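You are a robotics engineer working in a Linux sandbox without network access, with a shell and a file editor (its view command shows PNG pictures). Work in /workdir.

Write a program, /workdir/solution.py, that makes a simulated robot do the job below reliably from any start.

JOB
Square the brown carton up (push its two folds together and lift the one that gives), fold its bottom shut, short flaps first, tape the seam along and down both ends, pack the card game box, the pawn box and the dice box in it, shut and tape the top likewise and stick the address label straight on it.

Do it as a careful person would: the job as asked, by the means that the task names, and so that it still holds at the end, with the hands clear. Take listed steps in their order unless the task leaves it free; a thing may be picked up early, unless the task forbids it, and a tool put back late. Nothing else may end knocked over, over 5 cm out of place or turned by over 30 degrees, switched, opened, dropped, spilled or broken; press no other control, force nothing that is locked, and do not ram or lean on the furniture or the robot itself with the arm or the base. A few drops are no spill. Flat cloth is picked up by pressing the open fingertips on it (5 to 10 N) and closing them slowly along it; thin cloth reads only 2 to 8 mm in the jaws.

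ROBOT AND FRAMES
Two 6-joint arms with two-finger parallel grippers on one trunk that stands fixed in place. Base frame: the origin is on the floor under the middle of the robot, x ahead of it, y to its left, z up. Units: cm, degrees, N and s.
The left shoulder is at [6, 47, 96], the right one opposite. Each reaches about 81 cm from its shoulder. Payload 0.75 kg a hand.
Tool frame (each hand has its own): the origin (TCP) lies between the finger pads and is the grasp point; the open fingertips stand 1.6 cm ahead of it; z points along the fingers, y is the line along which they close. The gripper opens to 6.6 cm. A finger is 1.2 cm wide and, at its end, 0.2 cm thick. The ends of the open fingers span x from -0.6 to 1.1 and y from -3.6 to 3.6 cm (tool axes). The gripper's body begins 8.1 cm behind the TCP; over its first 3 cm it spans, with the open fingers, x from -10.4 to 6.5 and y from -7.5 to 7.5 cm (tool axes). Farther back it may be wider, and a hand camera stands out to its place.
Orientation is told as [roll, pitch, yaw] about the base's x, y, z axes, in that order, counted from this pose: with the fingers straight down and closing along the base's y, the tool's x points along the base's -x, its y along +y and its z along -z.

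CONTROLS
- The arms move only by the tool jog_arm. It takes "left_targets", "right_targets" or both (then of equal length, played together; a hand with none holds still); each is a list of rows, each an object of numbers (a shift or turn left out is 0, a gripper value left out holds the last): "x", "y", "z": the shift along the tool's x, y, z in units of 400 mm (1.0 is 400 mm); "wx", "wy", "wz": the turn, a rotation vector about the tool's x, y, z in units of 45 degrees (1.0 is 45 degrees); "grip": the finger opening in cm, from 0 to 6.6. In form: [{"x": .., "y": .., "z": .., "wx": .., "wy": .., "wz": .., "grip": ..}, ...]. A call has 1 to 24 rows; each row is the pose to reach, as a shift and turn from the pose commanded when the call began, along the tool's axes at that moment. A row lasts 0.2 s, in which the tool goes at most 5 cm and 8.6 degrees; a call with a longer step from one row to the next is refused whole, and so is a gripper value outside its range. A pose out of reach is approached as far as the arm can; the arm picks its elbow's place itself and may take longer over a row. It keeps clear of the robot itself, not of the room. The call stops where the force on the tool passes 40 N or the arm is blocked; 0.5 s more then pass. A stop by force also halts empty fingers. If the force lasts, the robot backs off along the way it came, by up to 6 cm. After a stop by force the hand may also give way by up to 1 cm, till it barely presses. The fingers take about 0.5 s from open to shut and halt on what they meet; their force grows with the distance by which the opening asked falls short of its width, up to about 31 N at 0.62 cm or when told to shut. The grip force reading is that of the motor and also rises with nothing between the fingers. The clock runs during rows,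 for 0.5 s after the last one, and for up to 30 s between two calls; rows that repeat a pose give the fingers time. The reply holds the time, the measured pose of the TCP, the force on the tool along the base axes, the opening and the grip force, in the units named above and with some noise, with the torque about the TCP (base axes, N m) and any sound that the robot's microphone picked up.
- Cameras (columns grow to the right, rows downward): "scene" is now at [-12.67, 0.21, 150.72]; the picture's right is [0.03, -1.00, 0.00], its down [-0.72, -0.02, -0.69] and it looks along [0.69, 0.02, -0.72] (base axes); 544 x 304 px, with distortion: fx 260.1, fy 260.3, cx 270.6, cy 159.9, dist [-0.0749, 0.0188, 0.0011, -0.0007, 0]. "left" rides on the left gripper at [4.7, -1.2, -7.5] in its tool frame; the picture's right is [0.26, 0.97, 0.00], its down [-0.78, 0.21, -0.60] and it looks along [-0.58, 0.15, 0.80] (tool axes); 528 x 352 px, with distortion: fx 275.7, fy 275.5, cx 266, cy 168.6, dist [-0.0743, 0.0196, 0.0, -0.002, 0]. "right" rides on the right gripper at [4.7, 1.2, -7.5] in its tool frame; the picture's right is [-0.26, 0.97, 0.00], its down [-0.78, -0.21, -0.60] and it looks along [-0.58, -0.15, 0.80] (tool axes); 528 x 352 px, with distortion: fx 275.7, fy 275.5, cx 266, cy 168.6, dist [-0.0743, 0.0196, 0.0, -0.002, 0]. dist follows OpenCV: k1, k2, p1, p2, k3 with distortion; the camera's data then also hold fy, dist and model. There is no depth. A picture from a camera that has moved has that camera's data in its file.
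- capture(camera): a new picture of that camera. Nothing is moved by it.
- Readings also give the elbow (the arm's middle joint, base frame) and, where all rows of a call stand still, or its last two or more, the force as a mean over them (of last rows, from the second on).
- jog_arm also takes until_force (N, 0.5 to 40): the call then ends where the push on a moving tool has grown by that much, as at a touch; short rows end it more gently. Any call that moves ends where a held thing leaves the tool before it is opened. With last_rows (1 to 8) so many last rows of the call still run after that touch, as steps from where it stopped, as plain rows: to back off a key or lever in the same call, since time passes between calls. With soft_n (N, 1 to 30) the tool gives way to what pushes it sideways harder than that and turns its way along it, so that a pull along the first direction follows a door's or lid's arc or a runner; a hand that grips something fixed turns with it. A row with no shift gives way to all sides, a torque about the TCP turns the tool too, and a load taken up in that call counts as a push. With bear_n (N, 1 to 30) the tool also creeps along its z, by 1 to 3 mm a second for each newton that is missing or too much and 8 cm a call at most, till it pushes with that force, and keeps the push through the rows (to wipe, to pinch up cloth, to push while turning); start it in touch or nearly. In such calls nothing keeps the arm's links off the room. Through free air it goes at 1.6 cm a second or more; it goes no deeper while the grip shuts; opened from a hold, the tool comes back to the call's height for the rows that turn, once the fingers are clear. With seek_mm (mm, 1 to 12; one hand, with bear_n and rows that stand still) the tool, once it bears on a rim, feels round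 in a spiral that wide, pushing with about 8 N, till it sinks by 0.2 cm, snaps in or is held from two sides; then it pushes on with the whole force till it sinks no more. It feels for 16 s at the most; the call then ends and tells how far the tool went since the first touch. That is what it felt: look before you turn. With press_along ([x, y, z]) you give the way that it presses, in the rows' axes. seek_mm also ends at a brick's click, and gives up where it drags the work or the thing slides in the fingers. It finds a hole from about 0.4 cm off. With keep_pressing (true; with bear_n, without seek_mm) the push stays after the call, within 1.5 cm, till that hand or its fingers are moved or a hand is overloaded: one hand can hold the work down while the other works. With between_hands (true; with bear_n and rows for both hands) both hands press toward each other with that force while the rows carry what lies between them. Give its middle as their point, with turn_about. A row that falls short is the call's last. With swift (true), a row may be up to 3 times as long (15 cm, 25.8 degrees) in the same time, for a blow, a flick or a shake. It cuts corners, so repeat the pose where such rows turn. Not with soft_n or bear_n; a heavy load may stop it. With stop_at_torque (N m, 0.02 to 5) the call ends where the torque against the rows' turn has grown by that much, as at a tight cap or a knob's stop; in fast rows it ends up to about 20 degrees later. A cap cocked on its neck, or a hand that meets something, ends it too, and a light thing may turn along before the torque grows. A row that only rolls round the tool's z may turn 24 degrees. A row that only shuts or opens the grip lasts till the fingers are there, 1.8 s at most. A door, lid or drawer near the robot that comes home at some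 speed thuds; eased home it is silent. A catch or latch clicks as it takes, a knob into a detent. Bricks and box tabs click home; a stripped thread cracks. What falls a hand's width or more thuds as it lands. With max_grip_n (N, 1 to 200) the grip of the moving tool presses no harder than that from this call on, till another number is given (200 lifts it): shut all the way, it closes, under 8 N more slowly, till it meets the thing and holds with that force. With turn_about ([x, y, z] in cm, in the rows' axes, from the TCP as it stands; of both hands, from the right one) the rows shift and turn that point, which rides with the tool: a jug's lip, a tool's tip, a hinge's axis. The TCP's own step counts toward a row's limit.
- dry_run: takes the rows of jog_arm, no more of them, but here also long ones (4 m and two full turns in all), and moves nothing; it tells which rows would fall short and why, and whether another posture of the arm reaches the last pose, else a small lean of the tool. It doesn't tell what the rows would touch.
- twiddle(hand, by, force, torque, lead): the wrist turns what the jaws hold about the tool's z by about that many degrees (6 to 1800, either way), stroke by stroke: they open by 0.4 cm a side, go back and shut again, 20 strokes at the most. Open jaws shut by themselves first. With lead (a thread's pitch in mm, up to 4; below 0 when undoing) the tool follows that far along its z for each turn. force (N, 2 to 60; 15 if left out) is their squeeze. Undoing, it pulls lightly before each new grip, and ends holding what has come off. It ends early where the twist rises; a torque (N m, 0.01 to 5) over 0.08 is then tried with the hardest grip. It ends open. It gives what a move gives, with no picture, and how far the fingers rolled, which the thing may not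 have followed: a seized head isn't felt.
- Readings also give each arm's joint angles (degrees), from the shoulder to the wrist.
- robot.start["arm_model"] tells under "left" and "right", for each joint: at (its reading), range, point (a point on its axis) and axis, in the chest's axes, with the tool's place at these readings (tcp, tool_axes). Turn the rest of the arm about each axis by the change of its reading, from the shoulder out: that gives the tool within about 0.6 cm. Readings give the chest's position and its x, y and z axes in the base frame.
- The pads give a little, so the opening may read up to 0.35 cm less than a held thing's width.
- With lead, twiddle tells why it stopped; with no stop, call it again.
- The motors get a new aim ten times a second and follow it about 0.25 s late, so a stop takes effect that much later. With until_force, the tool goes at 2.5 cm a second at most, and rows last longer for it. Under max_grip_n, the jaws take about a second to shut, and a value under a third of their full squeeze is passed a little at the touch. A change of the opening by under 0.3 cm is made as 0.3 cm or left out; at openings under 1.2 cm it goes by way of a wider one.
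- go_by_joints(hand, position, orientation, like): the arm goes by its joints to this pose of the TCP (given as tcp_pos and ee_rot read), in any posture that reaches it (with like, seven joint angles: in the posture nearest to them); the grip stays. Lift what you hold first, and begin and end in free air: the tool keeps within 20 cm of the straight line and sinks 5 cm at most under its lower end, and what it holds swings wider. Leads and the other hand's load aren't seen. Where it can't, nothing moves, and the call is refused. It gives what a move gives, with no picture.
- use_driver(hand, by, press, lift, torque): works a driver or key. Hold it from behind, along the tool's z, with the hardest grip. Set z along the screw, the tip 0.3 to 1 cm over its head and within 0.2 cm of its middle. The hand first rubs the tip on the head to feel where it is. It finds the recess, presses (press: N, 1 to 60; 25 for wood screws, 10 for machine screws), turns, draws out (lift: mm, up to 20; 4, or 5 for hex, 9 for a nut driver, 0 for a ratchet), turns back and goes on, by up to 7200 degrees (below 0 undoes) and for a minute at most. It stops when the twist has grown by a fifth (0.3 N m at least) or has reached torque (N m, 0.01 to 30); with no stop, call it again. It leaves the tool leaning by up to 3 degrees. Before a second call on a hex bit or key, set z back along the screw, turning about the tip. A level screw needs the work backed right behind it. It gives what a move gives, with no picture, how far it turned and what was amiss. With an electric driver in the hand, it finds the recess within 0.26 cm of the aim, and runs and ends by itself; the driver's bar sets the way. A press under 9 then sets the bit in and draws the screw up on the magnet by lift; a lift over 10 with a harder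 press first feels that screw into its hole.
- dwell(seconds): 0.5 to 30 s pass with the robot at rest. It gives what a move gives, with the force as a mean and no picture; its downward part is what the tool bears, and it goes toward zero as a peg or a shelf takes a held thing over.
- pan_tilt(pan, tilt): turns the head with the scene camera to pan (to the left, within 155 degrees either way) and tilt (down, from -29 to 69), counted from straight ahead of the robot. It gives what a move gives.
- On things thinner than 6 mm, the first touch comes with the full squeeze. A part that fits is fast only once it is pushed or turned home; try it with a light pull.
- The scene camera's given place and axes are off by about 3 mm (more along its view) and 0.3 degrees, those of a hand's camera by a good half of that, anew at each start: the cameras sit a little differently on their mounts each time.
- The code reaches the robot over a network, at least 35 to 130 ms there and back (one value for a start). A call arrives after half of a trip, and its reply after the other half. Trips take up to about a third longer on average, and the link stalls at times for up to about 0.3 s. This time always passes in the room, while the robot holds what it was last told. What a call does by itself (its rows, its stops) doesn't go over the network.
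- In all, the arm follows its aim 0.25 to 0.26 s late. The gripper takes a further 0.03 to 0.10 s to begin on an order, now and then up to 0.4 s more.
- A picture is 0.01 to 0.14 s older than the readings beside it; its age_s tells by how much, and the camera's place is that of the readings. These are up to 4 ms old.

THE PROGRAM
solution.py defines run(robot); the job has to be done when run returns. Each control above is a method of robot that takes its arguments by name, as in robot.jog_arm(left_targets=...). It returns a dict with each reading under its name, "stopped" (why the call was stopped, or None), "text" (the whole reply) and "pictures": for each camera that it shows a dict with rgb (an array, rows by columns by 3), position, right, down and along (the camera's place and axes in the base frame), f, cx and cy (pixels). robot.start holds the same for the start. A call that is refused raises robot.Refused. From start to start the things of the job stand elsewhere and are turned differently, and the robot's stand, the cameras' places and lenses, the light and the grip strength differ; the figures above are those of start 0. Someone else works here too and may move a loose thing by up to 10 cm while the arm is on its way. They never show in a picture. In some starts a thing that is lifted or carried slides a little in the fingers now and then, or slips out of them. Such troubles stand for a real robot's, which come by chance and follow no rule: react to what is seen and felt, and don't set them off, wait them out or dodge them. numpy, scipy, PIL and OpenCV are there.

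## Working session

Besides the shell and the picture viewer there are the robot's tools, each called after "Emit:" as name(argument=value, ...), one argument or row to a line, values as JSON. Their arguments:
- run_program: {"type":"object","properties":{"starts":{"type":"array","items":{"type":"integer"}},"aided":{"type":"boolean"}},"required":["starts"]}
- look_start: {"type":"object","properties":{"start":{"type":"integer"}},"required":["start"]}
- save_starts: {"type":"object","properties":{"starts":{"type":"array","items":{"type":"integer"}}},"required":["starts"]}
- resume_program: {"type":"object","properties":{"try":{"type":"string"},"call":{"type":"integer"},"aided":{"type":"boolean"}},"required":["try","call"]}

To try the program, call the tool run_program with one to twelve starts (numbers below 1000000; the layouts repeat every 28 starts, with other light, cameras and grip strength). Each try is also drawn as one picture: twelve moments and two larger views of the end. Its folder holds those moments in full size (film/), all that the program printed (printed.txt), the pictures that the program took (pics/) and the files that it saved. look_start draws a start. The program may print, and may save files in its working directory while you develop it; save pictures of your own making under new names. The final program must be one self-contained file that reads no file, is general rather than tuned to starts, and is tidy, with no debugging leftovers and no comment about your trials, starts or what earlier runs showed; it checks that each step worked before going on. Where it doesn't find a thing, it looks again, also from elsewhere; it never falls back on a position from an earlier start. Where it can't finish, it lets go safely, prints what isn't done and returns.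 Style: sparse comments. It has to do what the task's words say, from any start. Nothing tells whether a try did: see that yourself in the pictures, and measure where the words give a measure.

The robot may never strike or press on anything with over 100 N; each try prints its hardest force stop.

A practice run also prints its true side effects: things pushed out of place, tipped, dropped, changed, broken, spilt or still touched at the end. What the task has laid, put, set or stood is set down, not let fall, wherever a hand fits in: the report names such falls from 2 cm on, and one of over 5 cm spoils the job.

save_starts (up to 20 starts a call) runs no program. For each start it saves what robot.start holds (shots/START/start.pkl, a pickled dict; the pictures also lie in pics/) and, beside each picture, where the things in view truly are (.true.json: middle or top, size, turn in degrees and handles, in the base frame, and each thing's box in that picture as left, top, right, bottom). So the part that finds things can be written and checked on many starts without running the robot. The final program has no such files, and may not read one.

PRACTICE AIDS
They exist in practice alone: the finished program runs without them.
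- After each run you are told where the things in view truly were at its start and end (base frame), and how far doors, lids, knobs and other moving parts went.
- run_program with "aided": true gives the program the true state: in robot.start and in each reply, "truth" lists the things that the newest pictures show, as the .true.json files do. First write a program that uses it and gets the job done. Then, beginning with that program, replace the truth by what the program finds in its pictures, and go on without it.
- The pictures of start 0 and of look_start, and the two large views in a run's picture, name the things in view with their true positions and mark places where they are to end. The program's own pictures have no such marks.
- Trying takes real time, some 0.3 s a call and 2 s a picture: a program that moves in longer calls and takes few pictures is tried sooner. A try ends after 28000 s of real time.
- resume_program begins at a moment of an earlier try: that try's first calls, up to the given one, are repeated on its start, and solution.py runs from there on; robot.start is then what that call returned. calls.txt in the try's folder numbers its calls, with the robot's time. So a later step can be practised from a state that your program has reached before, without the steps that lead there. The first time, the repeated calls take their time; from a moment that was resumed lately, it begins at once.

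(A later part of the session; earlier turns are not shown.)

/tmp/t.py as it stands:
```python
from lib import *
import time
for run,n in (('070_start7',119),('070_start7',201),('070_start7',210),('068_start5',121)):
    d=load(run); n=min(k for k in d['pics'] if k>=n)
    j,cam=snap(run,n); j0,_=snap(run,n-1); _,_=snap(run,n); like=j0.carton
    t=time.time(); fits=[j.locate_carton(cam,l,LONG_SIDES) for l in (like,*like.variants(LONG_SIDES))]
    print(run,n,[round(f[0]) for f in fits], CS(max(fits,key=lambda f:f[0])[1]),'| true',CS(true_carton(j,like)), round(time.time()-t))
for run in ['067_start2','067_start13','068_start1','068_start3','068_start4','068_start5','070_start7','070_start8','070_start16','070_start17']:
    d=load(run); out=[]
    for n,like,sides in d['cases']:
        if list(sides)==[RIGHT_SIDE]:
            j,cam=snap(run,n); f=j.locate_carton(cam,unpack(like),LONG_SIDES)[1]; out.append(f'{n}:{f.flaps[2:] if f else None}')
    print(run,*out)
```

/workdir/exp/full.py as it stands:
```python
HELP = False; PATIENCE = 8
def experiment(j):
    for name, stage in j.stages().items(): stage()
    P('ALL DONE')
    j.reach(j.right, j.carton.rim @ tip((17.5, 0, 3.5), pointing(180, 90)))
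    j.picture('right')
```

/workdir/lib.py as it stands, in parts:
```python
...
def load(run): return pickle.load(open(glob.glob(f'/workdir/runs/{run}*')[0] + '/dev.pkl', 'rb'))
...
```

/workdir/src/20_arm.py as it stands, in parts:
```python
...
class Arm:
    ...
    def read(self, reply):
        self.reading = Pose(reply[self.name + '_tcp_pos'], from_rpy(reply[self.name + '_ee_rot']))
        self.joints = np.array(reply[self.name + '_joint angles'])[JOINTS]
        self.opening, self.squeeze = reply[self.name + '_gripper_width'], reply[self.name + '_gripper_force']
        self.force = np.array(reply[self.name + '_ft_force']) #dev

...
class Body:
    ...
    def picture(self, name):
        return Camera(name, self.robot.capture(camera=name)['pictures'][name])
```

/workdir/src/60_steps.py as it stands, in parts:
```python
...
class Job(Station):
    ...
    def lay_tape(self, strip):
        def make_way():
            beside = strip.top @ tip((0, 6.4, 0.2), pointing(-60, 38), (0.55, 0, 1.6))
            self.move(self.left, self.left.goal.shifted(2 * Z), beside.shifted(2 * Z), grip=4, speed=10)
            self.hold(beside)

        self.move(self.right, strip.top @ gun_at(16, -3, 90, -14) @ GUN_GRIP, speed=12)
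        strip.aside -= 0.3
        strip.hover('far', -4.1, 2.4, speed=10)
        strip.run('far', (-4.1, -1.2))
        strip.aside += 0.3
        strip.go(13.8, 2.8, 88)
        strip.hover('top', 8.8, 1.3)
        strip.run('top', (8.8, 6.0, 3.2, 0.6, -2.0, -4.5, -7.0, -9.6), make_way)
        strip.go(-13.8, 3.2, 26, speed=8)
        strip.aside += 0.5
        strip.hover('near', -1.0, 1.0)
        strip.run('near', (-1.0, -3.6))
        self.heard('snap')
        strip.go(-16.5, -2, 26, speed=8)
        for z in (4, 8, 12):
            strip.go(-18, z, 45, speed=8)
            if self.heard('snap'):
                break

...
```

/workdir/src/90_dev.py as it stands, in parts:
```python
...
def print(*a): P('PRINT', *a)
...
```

```bash
cd /workdir && cat tmp/t.py; ./pic 2 1.3 074_start19:622 074_start12:564 074_start7:569 074_start1:538
```

```text
from lib import *
import glob
for run in ['068_start3','068_start4','068_start5','070_start8','070_start16','070_start17','072_start9','072_start10','072_start11','072_start12','073_start14','073_start15','073_start18','073_start19']:
    d=load(run); out=[]; rim=None; last=None; ys={}
    for e in d['log']:
        if e['call']=='capture' and 'fold_long_flaps' in e['fn'] and 'see_carton' in e['fn'] and 'swivel' not in e['fn']:
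            j,_=snap(run,e['n']); rim=true_carton(j,j.carton).rim; ys={'far':[],'top0':[],'top1':[],'near':[]}; out.append(ys)
        if 'press' in e['fn'] and 'go' in e['fn']:
            j,_=snap(run,e['n']); G=held_gun(j)
            if G: p=rim.inv()@G.p; ys['far' if p[0]>11 else 'near' if p[0]<-11 else 'top0' if p[0]>0 else 'top1'].append(p[1])
    print(run[-7:], ' | '.join(' '.join(f"{k[0]} {min(v[:3] if k[0]!='t' else v):+.1f}..{max(v[:3] if k[0]!='t' else v):+.1f}" for k,v in ys.items() if v) for ys in out if ys['far']))
```

View /workdir/tmp/m.png

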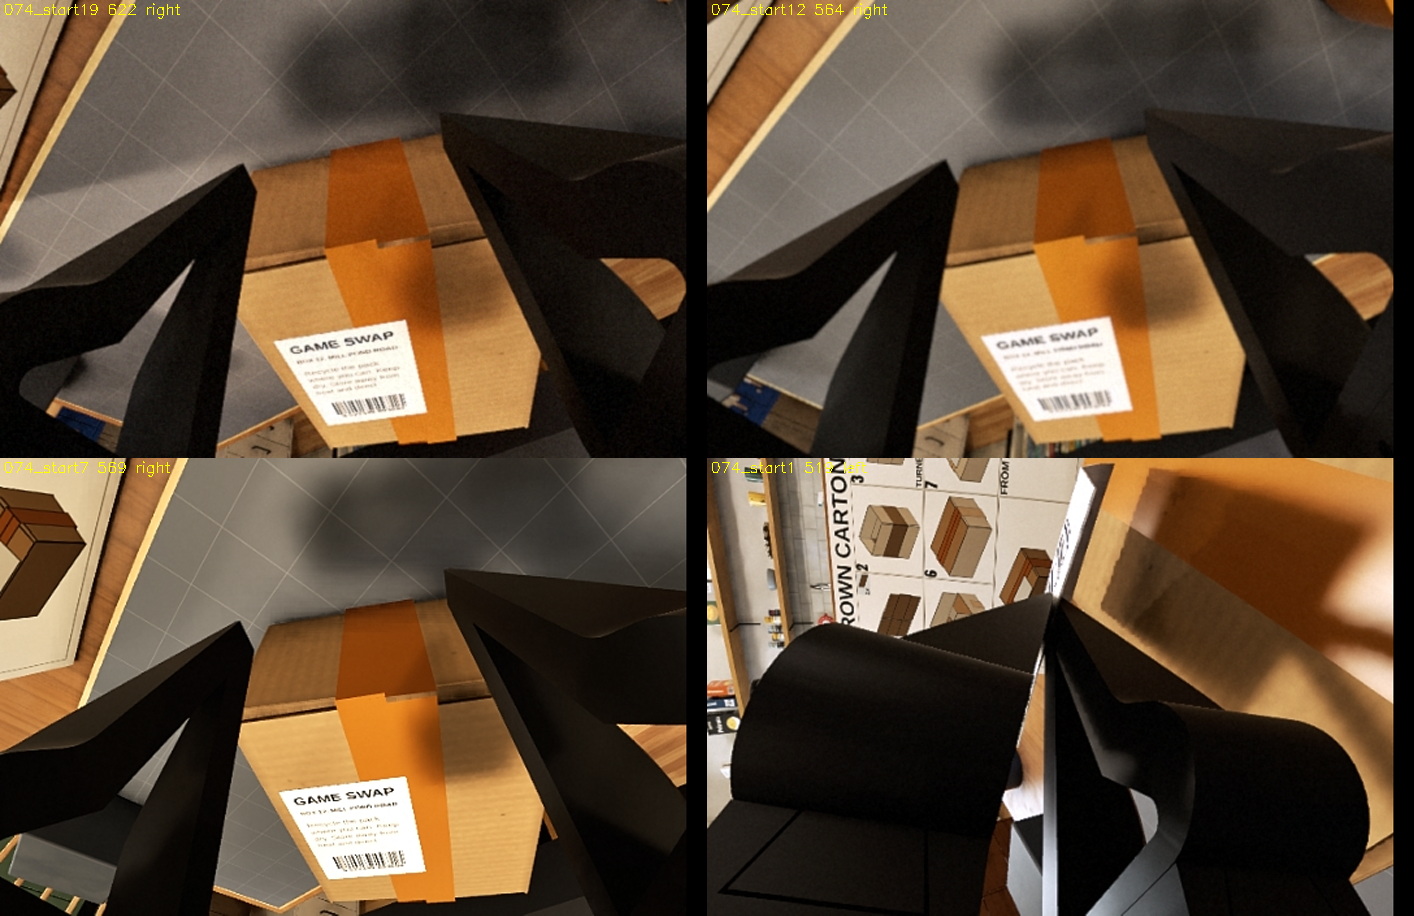

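```bash
cd /workdir && python3 -c "
from lib import *
d=load('074_start1'); print(sorted(d['pics'])[-8:], [(e['n'],e['call'],e['fn'][-3:]) for e in d['log'][-6:]])
"; tail -12 runs/074_start1/log.txt | cut -c1-160; tail -4 runs/074_start1/calls.txt | cut -c1-150; sed -i "s/^for run in .*/for run in ['074_start1','074_start7','074_start12','074_start19']:/" tmp/t.py; cp tmp/t.py tmp/roller.py; python3 -c "exec(open('tmp/t.py').read())"
```

```text
[503, 504, 505, 518, 519, 561, 562, 564] [(559, 'jog_arm', ['move', 'drive', 'play']), (560, 'jog_arm', ['move', 'drive', 'play']), (561, 'capture', ['see_carton', 'views', 'picture']), (562, 'capture', ['stick_label', 'label_on_carton', 'picture']), (563, 'jog_arm', ['move', 'drive', 'play']), (564, 'capture', ['run', 'experiment', 'picture'])]
[483] l tip [62.4 10.9 84.4] miss [-0.6 -0.9  0.5  0.3 -0.2  0.8] F [-8.8  4.6 10.8] w 0.0
[485]   L [67.1, 9.9, 92.6] -104.0 38 [7.6, 11.4, 0.0] in tool [0.04 1.   5.89] ['address label', 'label feeder']
[486] feeder 0.31
[487]   see [ 42.7 -14.6  81.2] yaw -30.0 th 92.4 [94. 94. 90. 90.] q0.97 err [-0.3  0. ] 0.9 th+0 [-2. -1. -0. -0.]
[492]   see [ 42.7 -14.6  81.2] yaw -29.9 th 92.4 [94. 94. 90. 90.] q0.88 err [-0.3 -0. ] 1.0 th+0 [-2. -1. -0. -0.]
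[493]   L [45.3, -12.0, 92.5] -120.0 39 [7.6, 11.4, 0.0] in tool [0.02 0.81 5.94] ['address label', 'label feeder']
[535]   see [ 43.5 -12.9  81.2] yaw -32.2 th 92.4 [94. 94. 90. 90.] q0.79 
[536]   see label q1.00 err [-0.1  0.1] 1 
[536]   C?
[536]   T address label centre=[44.9, -9.6, 86.4] yaw=-122.0 tilt=0
[536] ALL DONE
[538] real time 2005.22
535 902.8 s capture
536 903.2 s capture
537 907.8 s jog_arm
538 907.8 s capture
_start1 f +0.1..+0.5 t +0.0..+0.7 t +0.0..+0.6 n +0.2..+0.3 | f -0.9..-0.1 t -0.1..+0.3 t -0.2..-0.0 n +0.0..+0.3
_start7 f +0.4..+0.6 t +0.4..+0.7 t +0.2..+0.5 n +0.7..+1.0 | f -1.1..-0.6 t -0.5..+0.0 t -0.5..+0.1 n -0.2..+0.2
start12 f +0.1..+0.5 t +0.0..+0.7 t +0.0..+0.6 n +0.2..+0.3 | f -0.9..-0.1 t -0.1..+0.3 t -0.2..-0.0 n +0.0..+0.3
start19 f -0.1..+0.5 t +0.5..+0.7 t +0.3..+0.6 n +0.7..+0.9 | f +0.8..+1.2 t +0.6..+1.3 t +1.0..+1.4 n +1.6..+1.7
```

```bash
cd /workdir && grep -n "def load" -A4 lib.py; sed -i "s/^for run in .*/for run in ['072_start9','072_start10','072_start11','072_start12','073_start14','073_start15','073_start18','073_start19','074_start1']:/" tmp/t.py; python3 - <<'E'
s=open('lib.py').read()
print([l for l in s.split('\n') if 'glob' in l])
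E
```

```text
6:def load(run): return pickle.load(open(glob.glob(f'/workdir/runs/{run}*')[0] + '/dev.pkl', 'rb'))
7-class SPY: n = 0; truth = {}; fresh = {}
8-def snap(run, n):
9-    """The job as it was after call n, and that call's picture if any."""
10-    old = load(run)
['import glob, pickle, os, functools', "exec(''.join(open(f).read() for f in sorted(glob.glob('/workdir/src/[1-9]*.py'))))", "def load(run): return pickle.load(open(glob.glob(f'/workdir/runs/{run}*')[0] + '/dev.pkl', 'rb'))"]
```

```bash
cd /workdir && sed -i "s|glob.glob(f'/workdir/runs/{run}\*')\[0\]|min(glob.glob(f'/workdir/runs/{run}*'), key=len)|" lib.py && python3 -c "exec(open('tmp/t.py').read())"; ./lg 074_start19 | sed -n '/^\[4[6-9][0-9]\]/,/^\[545\]/p' | cut -c1-220 | head -50
```

```text
_start9 f -1.1..-0.8 t -0.9..-0.2 t -0.5..+0.2 n -0.6..-0.4 | f -0.7..-0.0 t -0.4..-0.2 t -0.6..-0.2 n -0.9..-0.4
start10 f -0.6..+0.8 t +0.3..+0.7 t +0.4..+0.8 n -0.0..+0.1 | f -0.3..+0.6 t -0.3..+0.6 t +0.1..+0.5 n -0.2..+0.1
start11 f -0.8..+0.1 t -0.4..+0.4 t -0.7..-0.2 n -1.0..-0.5 | f -0.8..-0.3 t -0.6..-0.1 t -0.7..-0.4 n -0.9..-0.6
start12 f -0.8..+0.0 t -0.1..+0.1 t -0.5..+0.1 n -1.1..-0.4
start14 f -0.7..+0.5 t -0.2..+0.4 t -0.3..+0.1 n -0.3..-0.2 | f -0.5..-0.2 t -0.2..+0.2 t -0.3..+0.0 n -0.5..-0.4
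start15 f -0.6..-0.1 t -0.7..-0.3 t -0.9..-0.6 n -1.3..-1.1 | f -0.1..+0.6 t -0.3..+0.2 t -0.3..+0.3 n -0.6..-0.5 | f +0.0..+0.5 t -0.1..+0.5 t -0.0..+0.2 n -1.1..-0.2
start18 f -0.0..+0.3 t -0.7..+0.2 t -0.3..+0.0 n -0.6..-0.4 | f +0.3..+0.6 t -0.1..+0.7 t -0.2..+0.2 n -0.7..-0.2
start19 f -0.7..-0.1 t -0.8..-0.3 t -0.9..-0.4 n -0.9..-0.7
_start1 f -0.1..+0.5 t +0.3..+0.5 t -0.0..+0.2 n +0.3..+0.3 | f -0.9..-0.6 t -0.5..-0.2 t -0.5..-0.2 n -0.1..+0.0
[461] see [42.9 -14.6 81.2] yaw -31.5 th 92.4 [94 94 0 0] q0.93 
[465] see [43 -14.5 81.2] yaw -31.8 th 92.4 [94 94 0 0] q0.93 err [0 -0.2] 0.7 th+0 [-1 -2 1 -0]
[470] see [42.9 -14.9 81.2] yaw -30.7 th 92.4 [94 94 30 36] q0.91 err [-0.1 -0.3] 0.6 th+0 [-1 -2 -0 2]
[474] see [42.4 -15.1 81.2] yaw -29.4 th 92.4 [94 94 90 90] q0.76 err [-0.1 -0.4] 0.0 th+0 [-1 -2 -0 -0]
[477] l tip [38.3 -12.2 86.9] miss [0.4 -0.1 0.1 0.3 0.4 0.2] F [5.6 -7.2 10] w 6.61
[479] see [42.4 -15.1 81.2] yaw -29.3 th 92.4 [94 94 90 90] q0.78 err [-0.1 -0.3] 0.1 th+0 [-1 -2 -0 -0]
[480] gun (0, 0)
[483] see tape gun q0.90 err [0.4 0.3] 1 
[483] gun (0, 0)
[488] see tape gun q0.89 err [0.4 0] 1 
[490] r tip [46.1 -41.6 77] miss [-0.3 0.3 -0.5 -0.2 -0.1 -0.1] F [-0.7 -0.1 0.5] w 2.2
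[494] G roller [0.1 -0.2 -0.4] turn [1 1 -0] 2.17
[502] far f4.8 sk6 sl0.0 y-0.3 (-18.8,1.3,3.0)S (12.4,1.1,-4.3)R (12.5,1.2,-4.2) (12.3,1.6,-1.4)R
[519] top f4.8 sk0 sl0.1 y0.0 (8.6,1.7,1.5)R (8.4,0.9,1.5) (5.9,1.1,1.5)R (3.1,1.2,1.4)R (0.2,1.4,1.5)R (-2.0,1.4,1.5)R (-4.5,1.3,1.5)R (-6.8,1.4,1.5)R (-9.6,1.8,1.5)R
[534] SOUND heard: rip, snap, rip
[534] near f5.4 sk0 sl-0.8 y-0.8 (-12.9,2.0,-1.1) (-12.9,2.0,-1.2) (-12.9,2.1,-1.8) (-12.8,1.2,-2.3)R (-12.7,1.3,-2.3) (-12.8,0.9,-5.2)R
[537] SOUND heard: snap
[539] G roller [-0 -1 -1.9] turn [-0 5 -3] 2.2
[550] see [42.5 -15 81.2] yaw -28.9 th 92.4 [94 94 90 90] q0.93 
[555] see label q0.99 err [-0 0.1] 0 
[560] l tip [55.9 27.5 84.3] miss [-0.4 -1 0 0.4 -0 0.7] F [-11.5 3.8 11.3] w 0.0
[562] L [61.1, 26.9, 92.9] -91.0 38 [7.6, 11.4, 0.0] in tool [0.05 0.98 5.87] ['address label', 'label feeder']
[563] feeder 0.0
[564] see [42.5 -15 81.2] yaw -28.9 th 92.4 [94 94 90 90] q0.92 err [-0.1 -0.3] 0.4 th+0 [-1 -2 -0 -0]
[576] see [42.5 -15.1 81.2] yaw -28.7 th 92.4 [94 94 90 90] q0.82 err [-0.1 -0.3] 0.6 th+0 [-1 -2 -0 -0]
[577] L [44.8, -13.1, 92.2] -119.0 40 [7.6, 11.4, 0.0] in tool [-0.05 1.12 5.67] ['address label']
[619] see [43.1 -13.2 81.2] yaw -30.2 th 92.3 [94 94 90 90] q0.76 
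[620] see label q1.00 err [-0 -0.1] 1 
[620] C?
[620] T address label centre=[44.6, -10.8, 86.4] yaw=-121.0 tilt=0
[620] ALL DONE
[622] real time 2240.8
```

```bash
cd /workdir && sed -i 's/strip.aside += 0.5/strip.aside += 0.4/' src/60_steps.py
./mk exp/full.py
```

```text
(no output)
```

Emit:
run_program(
  starts=[28,30,34,41],
  aided=true,
)

```text
start 28: the program ran to its end; ended at 540 s after 314 calls; force stops 0; side effects: none; picture: runs/075_start28/film.png
truly, at the start (base frame, cm): card game box middle [38.0, 9.3, 77.0], turned -94.0 degrees; brown carton inside top [42.0, -8.8, 84.2], turned -97.0 degrees; pawn box middle [53.7, 5.5, 77.4], turned -16.0 degrees; dice box middle [33.9, 17.3, 76.9], turned -115.0 degrees; address label middle [60.5, 16.8, 83.4], turned -97.0 degrees; brown carton back bottom flap middle [35.6, -24.2, 77.0], turned to 0.0 degrees (shut 90.0, open 0.0); brown carton left bottom flap middle [38.1, -5.3, 76.7], turned to 0.0 degrees (shut 90.0, open 0.0); brown carton front bottom flap middle [37.4, -8.3, 76.1], turned to 0.0 degrees (shut 90.0, open 0.0); brown carton back wall middle [44.6, -25.2, 77.0], turned to 178.0 degrees (shut 90.0, open 0.0); brown carton left wall middle [46.8, -6.3, 76.7], turned to 2.0 degrees (shut 90.0, open 0.0); packing board middle [47.5, -17.5, 75.4], turned -97.0 degrees; label feeder middle [63.1, 16.5, 79.6], turned -97.0 degrees; brown carton back top flap middle [53.7, -26.2, 77.0], turned to 0.0 degrees (shut 90.0, open 0.0); brown carton left top flap middle [55.5, -7.3, 76.7], turned to 0.0 degrees (shut 90.0, open 0.0); brown carton front top flap middle [55.5, -10.4, 76.1], turned to 0.0 degrees (shut 90.0, open 0.0)
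truly, at the end (base frame, cm): brown carton middle [34.7, -25.3, 81.1], turned 91.0 degrees; card game box middle [47.7, -25.2, 77.7], turned -173.0 degrees; pawn box middle [58.2, 3.6, 77.4], turned -17.0 degrees; dice box middle [33.9, 17.3, 76.9], turned -115.0 degrees; address label middle [60.5, 16.8, 83.4], turned -97.0 degrees; brown carton left top flap middle [43.2, -36.6, 89.9], turned to 0.0 degrees (shut 90.0, open 0.0); brown carton front top flap middle [34.7, -25.3, 90.3], turned to -0.8 degrees (shut 90.0, open 0.0); brown carton left wall middle [43.2, -36.6, 81.1], turned to 92.1 degrees (shut 90.0, open 0.0); blue tape gun middle [44.0, -48.8, 78.8], turned 3.0 degrees; brown carton left bottom flap middle [43.2, -32.5, 76.5], turned to 90.0 degrees (shut 90.0, open 0.0); brown carton back top flap middle [51.2, -25.5, 90.3], turned to -1.4 degrees (shut 90.0, open 0.0); brown carton front bottom flap middle [38.8, -25.2, 76.1], turned to 90.2 degrees (shut 90.0, open 0.0)
truly, parts that move: brown carton back bottom flap turns from 90 (shut) to 0 (open) degrees: 0 at the start, -2.3 to 90.5 on the way, 90.3 at the end; brown carton left bottom flap turns from 90 (shut) to 0 (open) degrees: 0 at the start, 0 to 160.6 on the way, 90 at the end; brown carton front bottom flap turns from 90 (shut) to 0 (open) degrees: 0 at the start, 0 to 90.4 on the way, 90.2 at the end; brown carton back wall turns from 90 (shut) to 0 (open) degrees: 178 at the start, 45 to 178 on the way, 87.9 at the end; brown carton left wall turns from 90 (shut) to 0 (open) degrees: 2 at the start, 2 to 135 on the way, 92.1 at the end; brown carton back top flap turns from 90 (shut) to 0 (open) degrees: 0 at the start, -1.4 to 2.2 on the way, -1.4 at the end; brown carton left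 top flap turns from 90 (shut) to 0 (open) degrees: 0 at the start, 0 to 0 on the way, 0 at the end; brown carton front top flap turns from 90 (shut) to 0 (open) degrees: 0 at the start, -2.8 to 1.3 on the way, -0.8 at the end

start 30: the program ran to its end; ended at 977 s after 575 calls; force stops 0; side effects: none; picture: runs/075_start30/film.png
truly, at the start (base frame, cm): brown carton middle [48.9, 2.4, 76.1], turned -75.0 degrees; card game box middle [34.2, 16.6, 77.0], turned -72.0 degrees; brown carton inside top [44.6, 1.2, 84.2], turned -75.0 degrees; pawn box middle [45.4, 19.5, 77.4], turned -72.0 degrees; dice box middle [30.3, 25.0, 76.9], turned 99.0 degrees; address label middle [52.4, 31.8, 83.4], turned -75.0 degrees; brown carton left bottom flap middle [39.7, 3.0, 76.7], turned to 0.0 degrees (shut 90.0, open 0.0); brown carton front bottom flap middle [40.1, 0.0, 76.1], turned to 0.0 degrees (shut 90.0, open 0.0); label feeder middle [55.0, 32.4, 79.6], turned -75.0 degrees; brown carton left wall middle [48.1, 5.3, 76.7], turned to 2.0 degrees (shut 90.0, open 0.0); brown carton back bottom flap middle [44.2, -15.4, 77.0], turned to 0.0 degrees (shut 90.0, open 0.0); packing board middle [52.9, -4.9, 75.4], turned -75.0 degrees; brown carton back wall middle [53.0, -13.1, 77.0], turned to 178.0 degrees (shut 90.0, open 0.0); brown carton left top flap middle [56.6, 7.5, 76.7], turned to 0.0 degrees (shut 90.0, open 0.0); brown carton front top flap middle [57.7, 4.7, 76.1], turned to 0.0 degrees (shut 90.0, open 0.0); brown carton back top flap middle [61.8, -10.7, 77.0], turned to 0.0 degrees (shut 90.0, open 0.0)
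truly, at the end (base frame, cm): brown carton middle [40.3, -19.8, 81.1], turned 145.0 degrees; address label middle [46.9, -10.0, 86.4], turned -125.0 degrees; brown carton left top flap middle [51.2, -17.3, 85.6], turned to 93.2 degrees (shut 90.0, open 0.0); brown carton left wall middle [54.4, -19.7, 81.1], turned to 92.1 degrees (shut 90.0, open 0.0); blue tape gun middle [60.7, -34.8, 78.8], turned 29.0 degrees; brown carton back top flap middle [47.9, -10.1, 86.2], turned to 90.4 degrees (shut 90.0, open 0.0); brown carton front top flap middle [42.7, -16.4, 86.2], turned to 90.2 degrees (shut 90.0, open 0.0); brown carton back wall middle [50.3, -6.8, 81.1], turned to 87.9 degrees (shut 90.0, open 0.0); brown carton right top flap middle [39.4, -9.3, 85.6], turned to 93.0 degrees (shut 90.0, open 0.0); packing board middle [52.9, -4.9, 75.4], turned -75.0 degrees; brown carton right wall middle [36.2, -6.8, 81.1], turned to 92.1 degrees (shut 90.0, open 0.0); carton leaflet middle [84.2, -3.3, 88.3], turned -78.0 degrees
truly, parts that move: brown carton left bottom flap turns from 90 (shut) to 0 (open) degrees: 0 at the start, 0 to 159.2 on the way, 89.7 at the end; brown carton front bottom flap turns from 90 (shut) to 0 (open) degrees: 0 at the start, 0 to 90.5 on the way, 90.1 at the end; brown carton left wall turns from 90 (shut) to 0 (open) degrees: 2 at the start, 2 to 135 on the way, 92.1 at the end; brown carton back bottom flap turns from 90 (shut) to 0 (open) degrees: 0 at the start, -2.4 to 90.5 on the way, 90.1 at the end; brown carton back wall turns from 90 (shut) to 0 (open) degrees: 178 at the start, 45 to 178 on the way, 87.9 at the end; brown carton left top flap turns from 90 (shut) to 0 (open) degrees: 0 at the start, 0 to 153.8 on the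 way, 93.2 at the end; brown carton front top flap turns from 90 (shut) to 0 (open) degrees: 0 at the start, -4.3 to 90.4 on the way, 90.2 at the end; brown carton back top flap turns from 90 (shut) to 0 (open) degrees: 0 at the start, -1.5 to 90.4 on the way, 90.4 at the end

start 34: the program ran to its end; ended at 1040 s after 597 calls; force stops 0; side effects: none; picture: runs/075_start34/film.png
truly, at the start (base frame, cm): brown carton middle [44.6, -4.2, 76.1], turned -83.0 degrees; card game box middle [32.9, 15.3, 77.0], turned 49.0 degrees; brown carton inside top [40.2, -4.7, 84.2], turned -83.0 degrees; pawn box middle [43.5, 25.5, 77.4], turned 27.0 degrees; dice box middle [27.5, 28.3, 76.9], turned -156.0 degrees; address label middle [52.3, 24.4, 83.4], turned -83.0 degrees; brown carton left bottom flap middle [35.6, -2.2, 76.7], turned to 0.0 degrees (shut 90.0, open 0.0); brown carton front bottom flap middle [35.6, -5.3, 76.1], turned to 0.0 degrees (shut 90.0, open 0.0); brown carton left wall middle [44.3, -1.2, 76.7], turned to 2.0 degrees (shut 90.0, open 0.0); brown carton back bottom flap middle [37.4, -21.1, 77.0], turned to 0.0 degrees (shut 90.0, open 0.0); packing board middle [47.6, -11.9, 75.4], turned -83.0 degrees; brown carton left top flap middle [53.0, -0.2, 76.7], turned to 0.0 degrees (shut 90.0, open 0.0); brown carton back wall middle [46.5, -20.1, 77.0], turned to 178.0 degrees (shut 90.0, open 0.0); label feeder middle [54.9, 24.7, 79.6], turned -83.0 degrees; brown carton front top flap middle [53.7, -3.1, 76.1], turned to 0.0 degrees (shut 90.0, open 0.0); brown carton back top flap middle [55.6, -19.0, 77.0], turned to 0.0 degrees (shut 90.0, open 0.0)
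truly, at the end (base frame, cm): brown carton middle [38.0, -20.8, 81.1], turned 150.0 degrees; address label middle [43.5, -11.1, 86.4], turned -119.0 degrees; brown carton left top flap middle [48.5, -17.3, 85.6], turned to 93.3 degrees (shut 90.0, open 0.0); brown carton left wall middle [52.0, -19.4, 81.1], turned to 92.1 degrees (shut 90.0, open 0.0); brown carton back top flap middle [44.6, -10.5, 86.2], turned to 90.4 degrees (shut 90.0, open 0.0); brown carton front top flap middle [40.0, -17.3, 86.2], turned to 90.3 degrees (shut 90.0, open 0.0); packing board middle [47.6, -11.9, 75.4], turned -83.0 degrees; brown carton back wall middle [46.6, -6.9, 81.1], turned to 87.9 degrees (shut 90.0, open 0.0); carton leaflet middle [79.2, -19.7, 88.3], turned -82.0 degrees; blue tape gun middle [51.9, -43.4, 78.8], turned 16.0 degrees; brown carton right top flap middle [36.0, -10.5, 85.6], turned to 93.7 degrees (shut 90.0, open 0.0); brown carton right wall middle [32.6, -8.3, 81.1], turned to 92.1 degrees (shut 90.0, open 0.0)
truly, parts that move: brown carton left bottom flap turns from 90 (shut) to 0 (open) degrees: 0 at the start, 0 to 155.8 on the way, 89.7 at the end; brown carton front bottom flap turns from 90 (shut) to 0 (open) degrees: 0 at the start, 0 to 90.4 on the way, 90 at the end; brown carton left wall turns from 90 (shut) to 0 (open) degrees: 2 at the start, 2 to 135 on the way, 92.1 at the end; brown carton back bottom flap turns from 90 (shut) to 0 (open) degrees: 0 at the start, -2.5 to 90.4 on the way, 90.1 at the end; brown carton left top flap turns from 90 (shut) to 0 (open) degrees: 0 at the start, 0 to 154.1 on the way, 93.3 at the end; brown carton back wall turns from 90 (shut) to 0 (open) degrees: 178 at the start, 45 to 178 on the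 way, 87.9 at the end; brown carton front top flap turns from 90 (shut) to 0 (open) degrees: 0 at the start, -4.1 to 90.4 on the way, 90.3 at the end; brown carton back top flap turns from 90 (shut) to 0 (open) degrees: 0 at the start, -1.5 to 90.4 on the way, 90.4 at the end

start 41: the program ran to its end; ended at 1007 s after 589 calls; force stops 0; side effects: none; picture: runs/075_start41/film.png
truly, at the start (base frame, cm): brown carton middle [47.4, -6.3, 76.1], turned -101.0 degrees; card game box middle [38.4, 13.9, 77.0], turned -151.0 degrees; brown carton inside top [43.1, -5.4, 84.2], turned -101.0 degrees; pawn box middle [51.8, 14.3, 77.4], turned -88.0 degrees; dice box middle [43.5, 24.8, 76.9], turned 152.0 degrees; address label middle [63.3, 18.8, 83.4], turned -101.0 degrees; brown carton front bottom flap middle [38.5, -4.6, 76.1], turned to 0.0 degrees (shut 90.0, open 0.0); brown carton left bottom flap middle [39.4, -1.7, 76.7], turned to 0.0 degrees (shut 90.0, open 0.0); brown carton back bottom flap middle [35.5, -20.3, 77.0], turned to 0.0 degrees (shut 90.0, open 0.0); brown carton left wall middle [48.0, -3.3, 76.7], turned to 2.0 degrees (shut 90.0, open 0.0); brown carton back wall middle [44.5, -22.0, 77.0], turned to 178.0 degrees (shut 90.0, open 0.0); packing board middle [47.9, -14.5, 75.4], turned -101.0 degrees; brown carton left top flap middle [56.6, -4.9, 76.7], turned to 0.0 degrees (shut 90.0, open 0.0); brown carton front top flap middle [56.4, -7.9, 76.1], turned to 0.0 degrees (shut 90.0, open 0.0); brown carton back top flap middle [53.5, -23.6, 77.0], turned to 0.0 degrees (shut 90.0, open 0.0); label feeder middle [65.9, 18.3, 79.6], turned -101.0 degrees
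truly, at the end (base frame, cm): brown carton middle [37.4, -19.8, 81.1], turned 145.0 degrees; address label middle [44.2, -10.4, 86.4], turned -125.0 degrees; brown carton left top flap middle [48.3, -17.3, 85.4], turned to 95.7 degrees (shut 90.0, open 0.0); brown carton left wall middle [51.5, -19.7, 81.1], turned to 92.0 degrees (shut 90.0, open 0.0); brown carton back top flap middle [45.0, -10.1, 86.2], turned to 90.4 degrees (shut 90.0, open 0.0); brown carton front top flap middle [39.8, -16.4, 86.2], turned to 90.4 degrees (shut 90.0, open 0.0); packing board middle [47.9, -14.5, 75.4], turned -101.0 degrees; carton leaflet middle [76.0, -24.8, 88.3], turned -101.0 degrees; brown carton back wall middle [47.3, -6.7, 81.1], turned to 88.0 degrees (shut 90.0, open 0.0); brown carton right top flap middle [36.4, -9.3, 85.3], turned to 97.0 degrees (shut 90.0, open 0.0); blue tape gun middle [42.5, -45.1, 78.8], turned 4.0 degrees; brown carton right wall middle [33.2, -6.8, 81.1], turned to 92.0 degrees (shut 90.0, open 0.0); label feeder middle [65.9, 18.3, 79.6], turned -101.0 degrees
truly, parts that move: brown carton front bottom flap turns from 90 (shut) to 0 (open) degrees: 0 at the start, 0 to 90.4 on the way, 90 at the end; brown carton left bottom flap turns from 90 (shut) to 0 (open) degrees: 0 at the start, 0 to 158.9 on the way, 89.8 at the end; brown carton back bottom flap turns from 90 (shut) to 0 (open) degrees: 0 at the start, -2.4 to 90.5 on the way, 90 at the end; brown carton left wall turns from 90 (shut) to 0 (open) degrees: 2 at the start, 2 to 135 on the way, 92 at the end; brown carton back wall turns from 90 (shut) to 0 (open) degrees: 178 at the start, 45 to 178 on the way, 88 at the end; brown carton left top flap turns from 90 (shut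) to 0 (open) degrees: 0 at the start, 0 to 157.8 on the way, 95.7 at the end; brown carton front top flap turns from 90 (shut) to 0 (open) degrees: 0 at the start, -4.5 to 90.5 on the way, 90.4 at the end; brown carton back top flap turns from 90 (shut) to 0 (open) degrees: 0 at the start, -1 to 90.4 on the way, 90.4 at the end
```

```bash
cd /workdir && ./lqq 075 | cut -c1-200; ./lg 075_start28 | tail -32 | cut -c1-200
```

```text
runs/075_start28
[18] see label q1.00 err [0.5 0.1] 0 
[18] see pawn box q0.98 err [0.5 0.1] 0 
[164] near f5.4 y0.4 (-12.9,0.3,-1.5)R (-13.0,0.3,-1.6) (-12.9,0.5,-4.7)R
[248] see [43.1 -25.9 81.2] yaw -90.9 th 90.2 [0 0 0 0] q0.95 err [-0 -0.1] -2.7 th-2 [0 0 -1 0]
[278] PRINT the fingers missed the pawn box; trying again
[278] at pack put_in relay pick seize
[284] see pawn box q0.98 err [0.6 0] 1 
[284] PRINT the pawn box cannot be brought within reach; trying again
[284] at pack put_in relay
[290] PRINT the pawn box cannot be brought within reach; trying again
[290] at pack put_in relay
[296] PRINT the pawn box cannot be brought within reach; trying again
[296] at pack put_in relay
[302] PRINT the pawn box cannot be brought within reach; trying again
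[302] at pack put_in relay
[308] PRINT the pawn box cannot be brought within reach; trying again
[308] at pack put_in relay
[314] Traceback (most recent call last):
@run @experiment @insist @pack @put_in @relay <run_path>.Failed: the pawn box cannot be brought within reach
lowest carton quality 0.86
runs/075_start30
[18] see tape gun q0.90 err [-0.3 0.9] 1 (old)
[63] see [43.5 -11.8 89] yaw -58.8 th 96.3 [35 35 0 0] q0.87 err [-0.8 0.3] 1.5 th+5 [9 -10 -1 0]
[121] gun (0, 6)
[123] see tape gun q0.89 err [-0.1 0.6] 2 
[123] gun (0, 6)
[166] near f5.4 y0.4 (-12.2,0.1,-1.2)R (-12.2,0.1,-1.5) (-12.2,0.3,-4.5)R
[215] see [44.5 -13.7 81.2] yaw -119.0 th 90.4 [0 0 0 0] q0.92 err [-0.8 0.2] 0.1 th-2 [0 -0 -1 1]
[434] see tape gun q0.89 err [-0.4 0.9] 1 (old)
[434] gun (0, 6)
[436] gun (0, 6)
[441] see tape gun q0.88 err [-0.5 0.4] 2 
[481] near f5.4 y0.4 (-12.4,0.3,-1.2) (-12.3,0.3,-1.4)R (-12.3,0.4,-4.2)R
[567] ALL DONE
lowest carton quality 0.67
runs/075_start34
[18] see card game box q0.99 err [-0 -0.5] 1 
[18] see pawn box q0.89 err [0.1 -0.5] -4 
[18] see dice box q0.94 err [-0.1 -0.6] 0 
[160] near f5.4 y0.4 (-12.9,1.2,-2.0)R (-12.8,0.9,-2.8) (-12.9,0.9,-5.9)R
[429] PRINT the tape gun slipped out of the fingers; trying again
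[429] at seal take_gun move drive play check_holds
[465] see tape gun q0.89 err [0.3 0.8] 2 
[468] see tape gun q0.87 err [-0.3 0.7] 3 
[505] SOUND heard: rip, snap, rip
[505] near f5.4 y0.4 (-12.7,0.7,-1.5) (-12.7,0.7,-2.1)R (-12.7,0.5,-5.4)R
[591] ALL DONE
lowest carton quality 0.67
runs/075_start41
[18] see label NONE q0.72
[19] see label NONE q0.73
[20] see label NONE q0.74
[126] gun (4, 0)
[128] gun (4, 0)
[172] near f5.4 y0.4 (-12.7,0.2,-1.3)R (-12.6,0.1,-1.6) (-12.6,0.1,-4.5)R
[252] see card game box q0.77 err [0 0.5] -1 
[330] see dice box NONE q0.00
[330] PRINT the dice box has moved; trying again
[330] at pack put_in relay pick confirm
[451] gun (0, 3)
[497] near f5.4 y0.4 (-12.7,0.7,-1.4) (-12.7,0.5,-1.7)R (-12.5,0.2,-5.0)R
[498] SOUND heard: snap, rip
[583] ALL DONE
lowest carton quality 0.74
[258] boxes c [0.1 1.6 1.9] 1/0
[260] see [43.2 -25.9 81.2] yaw -90.4 th 91.5 [0 0 0 0] q0.99 err [0.1 -0] -2.0 th-1 [0 0 -1 1]
[262] see [43.2 -25.8 81.2] yaw -90.4 th 91.1 [0 0 0 0] q0.99 err [0.1 0] -2.1 th-1 [0 0 -1 1]
[264] r tip [41.5 -25.9 83.6] miss [0.2 0.2 0.4 -0.2 -0 0.1] F [0 0 2.3] w 0.0
[265] r tip [42.7 -25.9 79.7] miss [0.3 -0.3 -0.2 0 -0.1 0.2] F [-2 -0.6 -0.1] w 0.0
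[269] see [43.2 -25.9 81.2] yaw -90.0 th 91.2 [0 0 0 0] q0.97 err [0.1 -0.1] -1.8 th-1 [0 0 1 1]
[270] pawn box relay left [34 0 75.9] -95.0 [17 0 -0] [-0 0 2.86]
[272] see pawn box q0.82 err [0.1 -0.3] -1 
[276] see pawn box q0.76 err [0.1 -0] 0 
[278] l tip [54.5 4 78.8] miss [-0.8 -1.6 -0.1 0.1 -0.7 1.6] F [-0.4 -1.1 12.8] w 0.0
[278] PRINT the fingers missed the pawn box; trying again
[278] at pack put_in relay pick seize
[283] see [43.2 -25.9 81.2] yaw -90.0 th 91.2 [0 0 0 0] q0.97 err [0.1 -0.1] -1.7 th-1 [0 0 1 1]
[284] see pawn box q0.98 err [0.6 0] 1 
[284] PRINT the pawn box cannot be brought within reach; trying again
[284] at pack put_in relay
[289] see [43.2 -25.9 81.2] yaw -90.0 th 91.2 [0 0 0 0] q0.97 err [0.1 -0.1] -1.8 th-1 [0 0 1 1]
[290] PRINT the pawn box cannot be brought within reach; trying again
[290] at pack put_in relay
[295] see [43.2 -25.9 81.2] yaw -90.2 th 91.0 [0 0 0 0] q0.97 err [0.1 -0.1] -1.9 th-1 [0 0 1 1]
[296] PRINT the pawn box cannot be brought within reach; trying again
[296] at pack put_in relay
[301] see [43.2 -25.9 81.2] yaw -90.2 th 91.0 [0 0 0 0] q0.97 err [0.1 -0.1] -1.9 th-1 [0 0 1 1]
[302] PRINT the pawn box cannot be brought within reach; trying again
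[302] at pack put_in relay
[307] see [43.2 -25.9 81.2] yaw -90.1 th 91.1 [0 0 0 0] q0.97 err [0.1 -0.1] -1.8 th-1 [0 0 1 1]
[308] PRINT the pawn box cannot be brought within reach; trying again
[308] at pack put_in relay
[313] see [43.2 -25.9 81.2] yaw -90.2 th 91.0 [0 0 0 0] q0.97 err [0.1 -0.1] -1.9 th-1 [0 0 1 1]
[314] Traceback (most recent call last):
@run @experiment @insist @pack @put_in @relay <run_path>.Failed: the pawn box cannot be brought within reach
[314] real time 1138.99
```

```bash
cd /workdir && python3 -c "
from lib import *
d=load('075_start28')
for e in d['log']:
    if 268<=e['n']<=284:
        t=e['truth'].get('pawn box'); print(e['n'],e['call'][:4],e['fn'][-4:-2],e.get('clock'),e.get('left_tcp_pos'),e.get('left_ee_rot'),e.get('left_gripper_width'),e.get('left_ft_force'),t and (t['centre'],t['yaw']))
"; ./pic 3 0.9 075_start28:272 276 284
```

```text
268 jog_ ['reach', 'move'] 481.4 [23.53, 53.09, 108.19] [4.0, 0.5, -0.1] 6.55 [0.3, -0.9, -2.7] ([53.7, 5.5, 77.4], -16.0)
269 capt ['push_aside', 'see_carton'] None None None None None ([53.7, 5.5, 77.4], -16.0)
270 capt ['pack', 'put_in'] None None None None None ([53.7, 5.5, 77.4], -16.0)
271 jog_ ['reach', 'move'] 486.5 [54.59, 18.8, 89.74] [0.8, -6.4, -106.4] 6.55 [-7.9, 3.6, -1.0] ([53.7, 5.5, 77.4], -16.0)
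272 capt ['pick', 'confirm'] None None None None None ([53.7, 5.5, 77.4], -16.0)
273 jog_ ['pick', 'move'] 489.5 [53.49, 4.65, 82.38] [18.8, 3.3, -107.8] 6.55 [-0.3, 1.0, 1.1] ([53.7, 5.5, 77.4], -16.0)
274 jog_ ['pick', 'settle'] 490.2 [53.82, 4.98, 82.26] [18.6, 2.9, -107.7] 6.55 [1.9, -2.0, 1.5] ([53.7, 5.5, 77.4], -16.0)
275 jog_ ['pick', 'settle'] 491.0 [53.73, 4.79, 82.49] [18.8, 3.0, -107.3] 6.55 [-7.2, 7.2, 0.4] ([53.7, 5.5, 77.4], -16.0)
276 capt ['relay', 'pick'] None None None None None ([53.7, 5.5, 77.4], -16.0)
277 jog_ ['pick', 'move'] 492.7 [54.06, 4.42, 81.46] [20.6, 2.8, -108.0] 6.58 [-11.1, 10.8, 21.5] ([54.0, 5.1, 77.4], -16.0)
278 jog_ ['relay', 'pick'] 497.4 [53.76, 4.05, 80.47] [20.4, 2.7, -108.0] 0.0 [-0.4, -1.1, 12.8] ([56.8, 3.9, 77.4], -16.0)
279 capt ['experiment', 'insist'] None None None None None ([56.8, 3.9, 77.4], -16.0)
280 jog_ ['insist', 'let_go'] 501.1 [53.54, 4.56, 89.28] [19.2, 2.6, -107.6] 6.58 [0.5, -0.2, -2.8] ([58.2, 3.6, 77.4], -17.0)
281 jog_ ['reach', 'move'] 504.6 [23.52, 52.89, 108.1] [3.8, 0.4, -0.3] 6.58 [0.3, 0.2, -2.4] ([58.2, 3.6, 77.4], -17.0)
282 jog_ ['reach', 'move'] 505.8 [23.48, 52.87, 108.22] [3.8, 0.4, -0.3] 6.58 [-0.4, -0.4, -3.1] ([58.2, 3.6, 77.4], -17.0)
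283 capt ['insist', 'see_carton'] None None None None None ([58.2, 3.6, 77.4], -17.0)
284 capt ['pack', 'put_in'] None None None None None ([58.2, 3.6, 77.4], -17.0)
```

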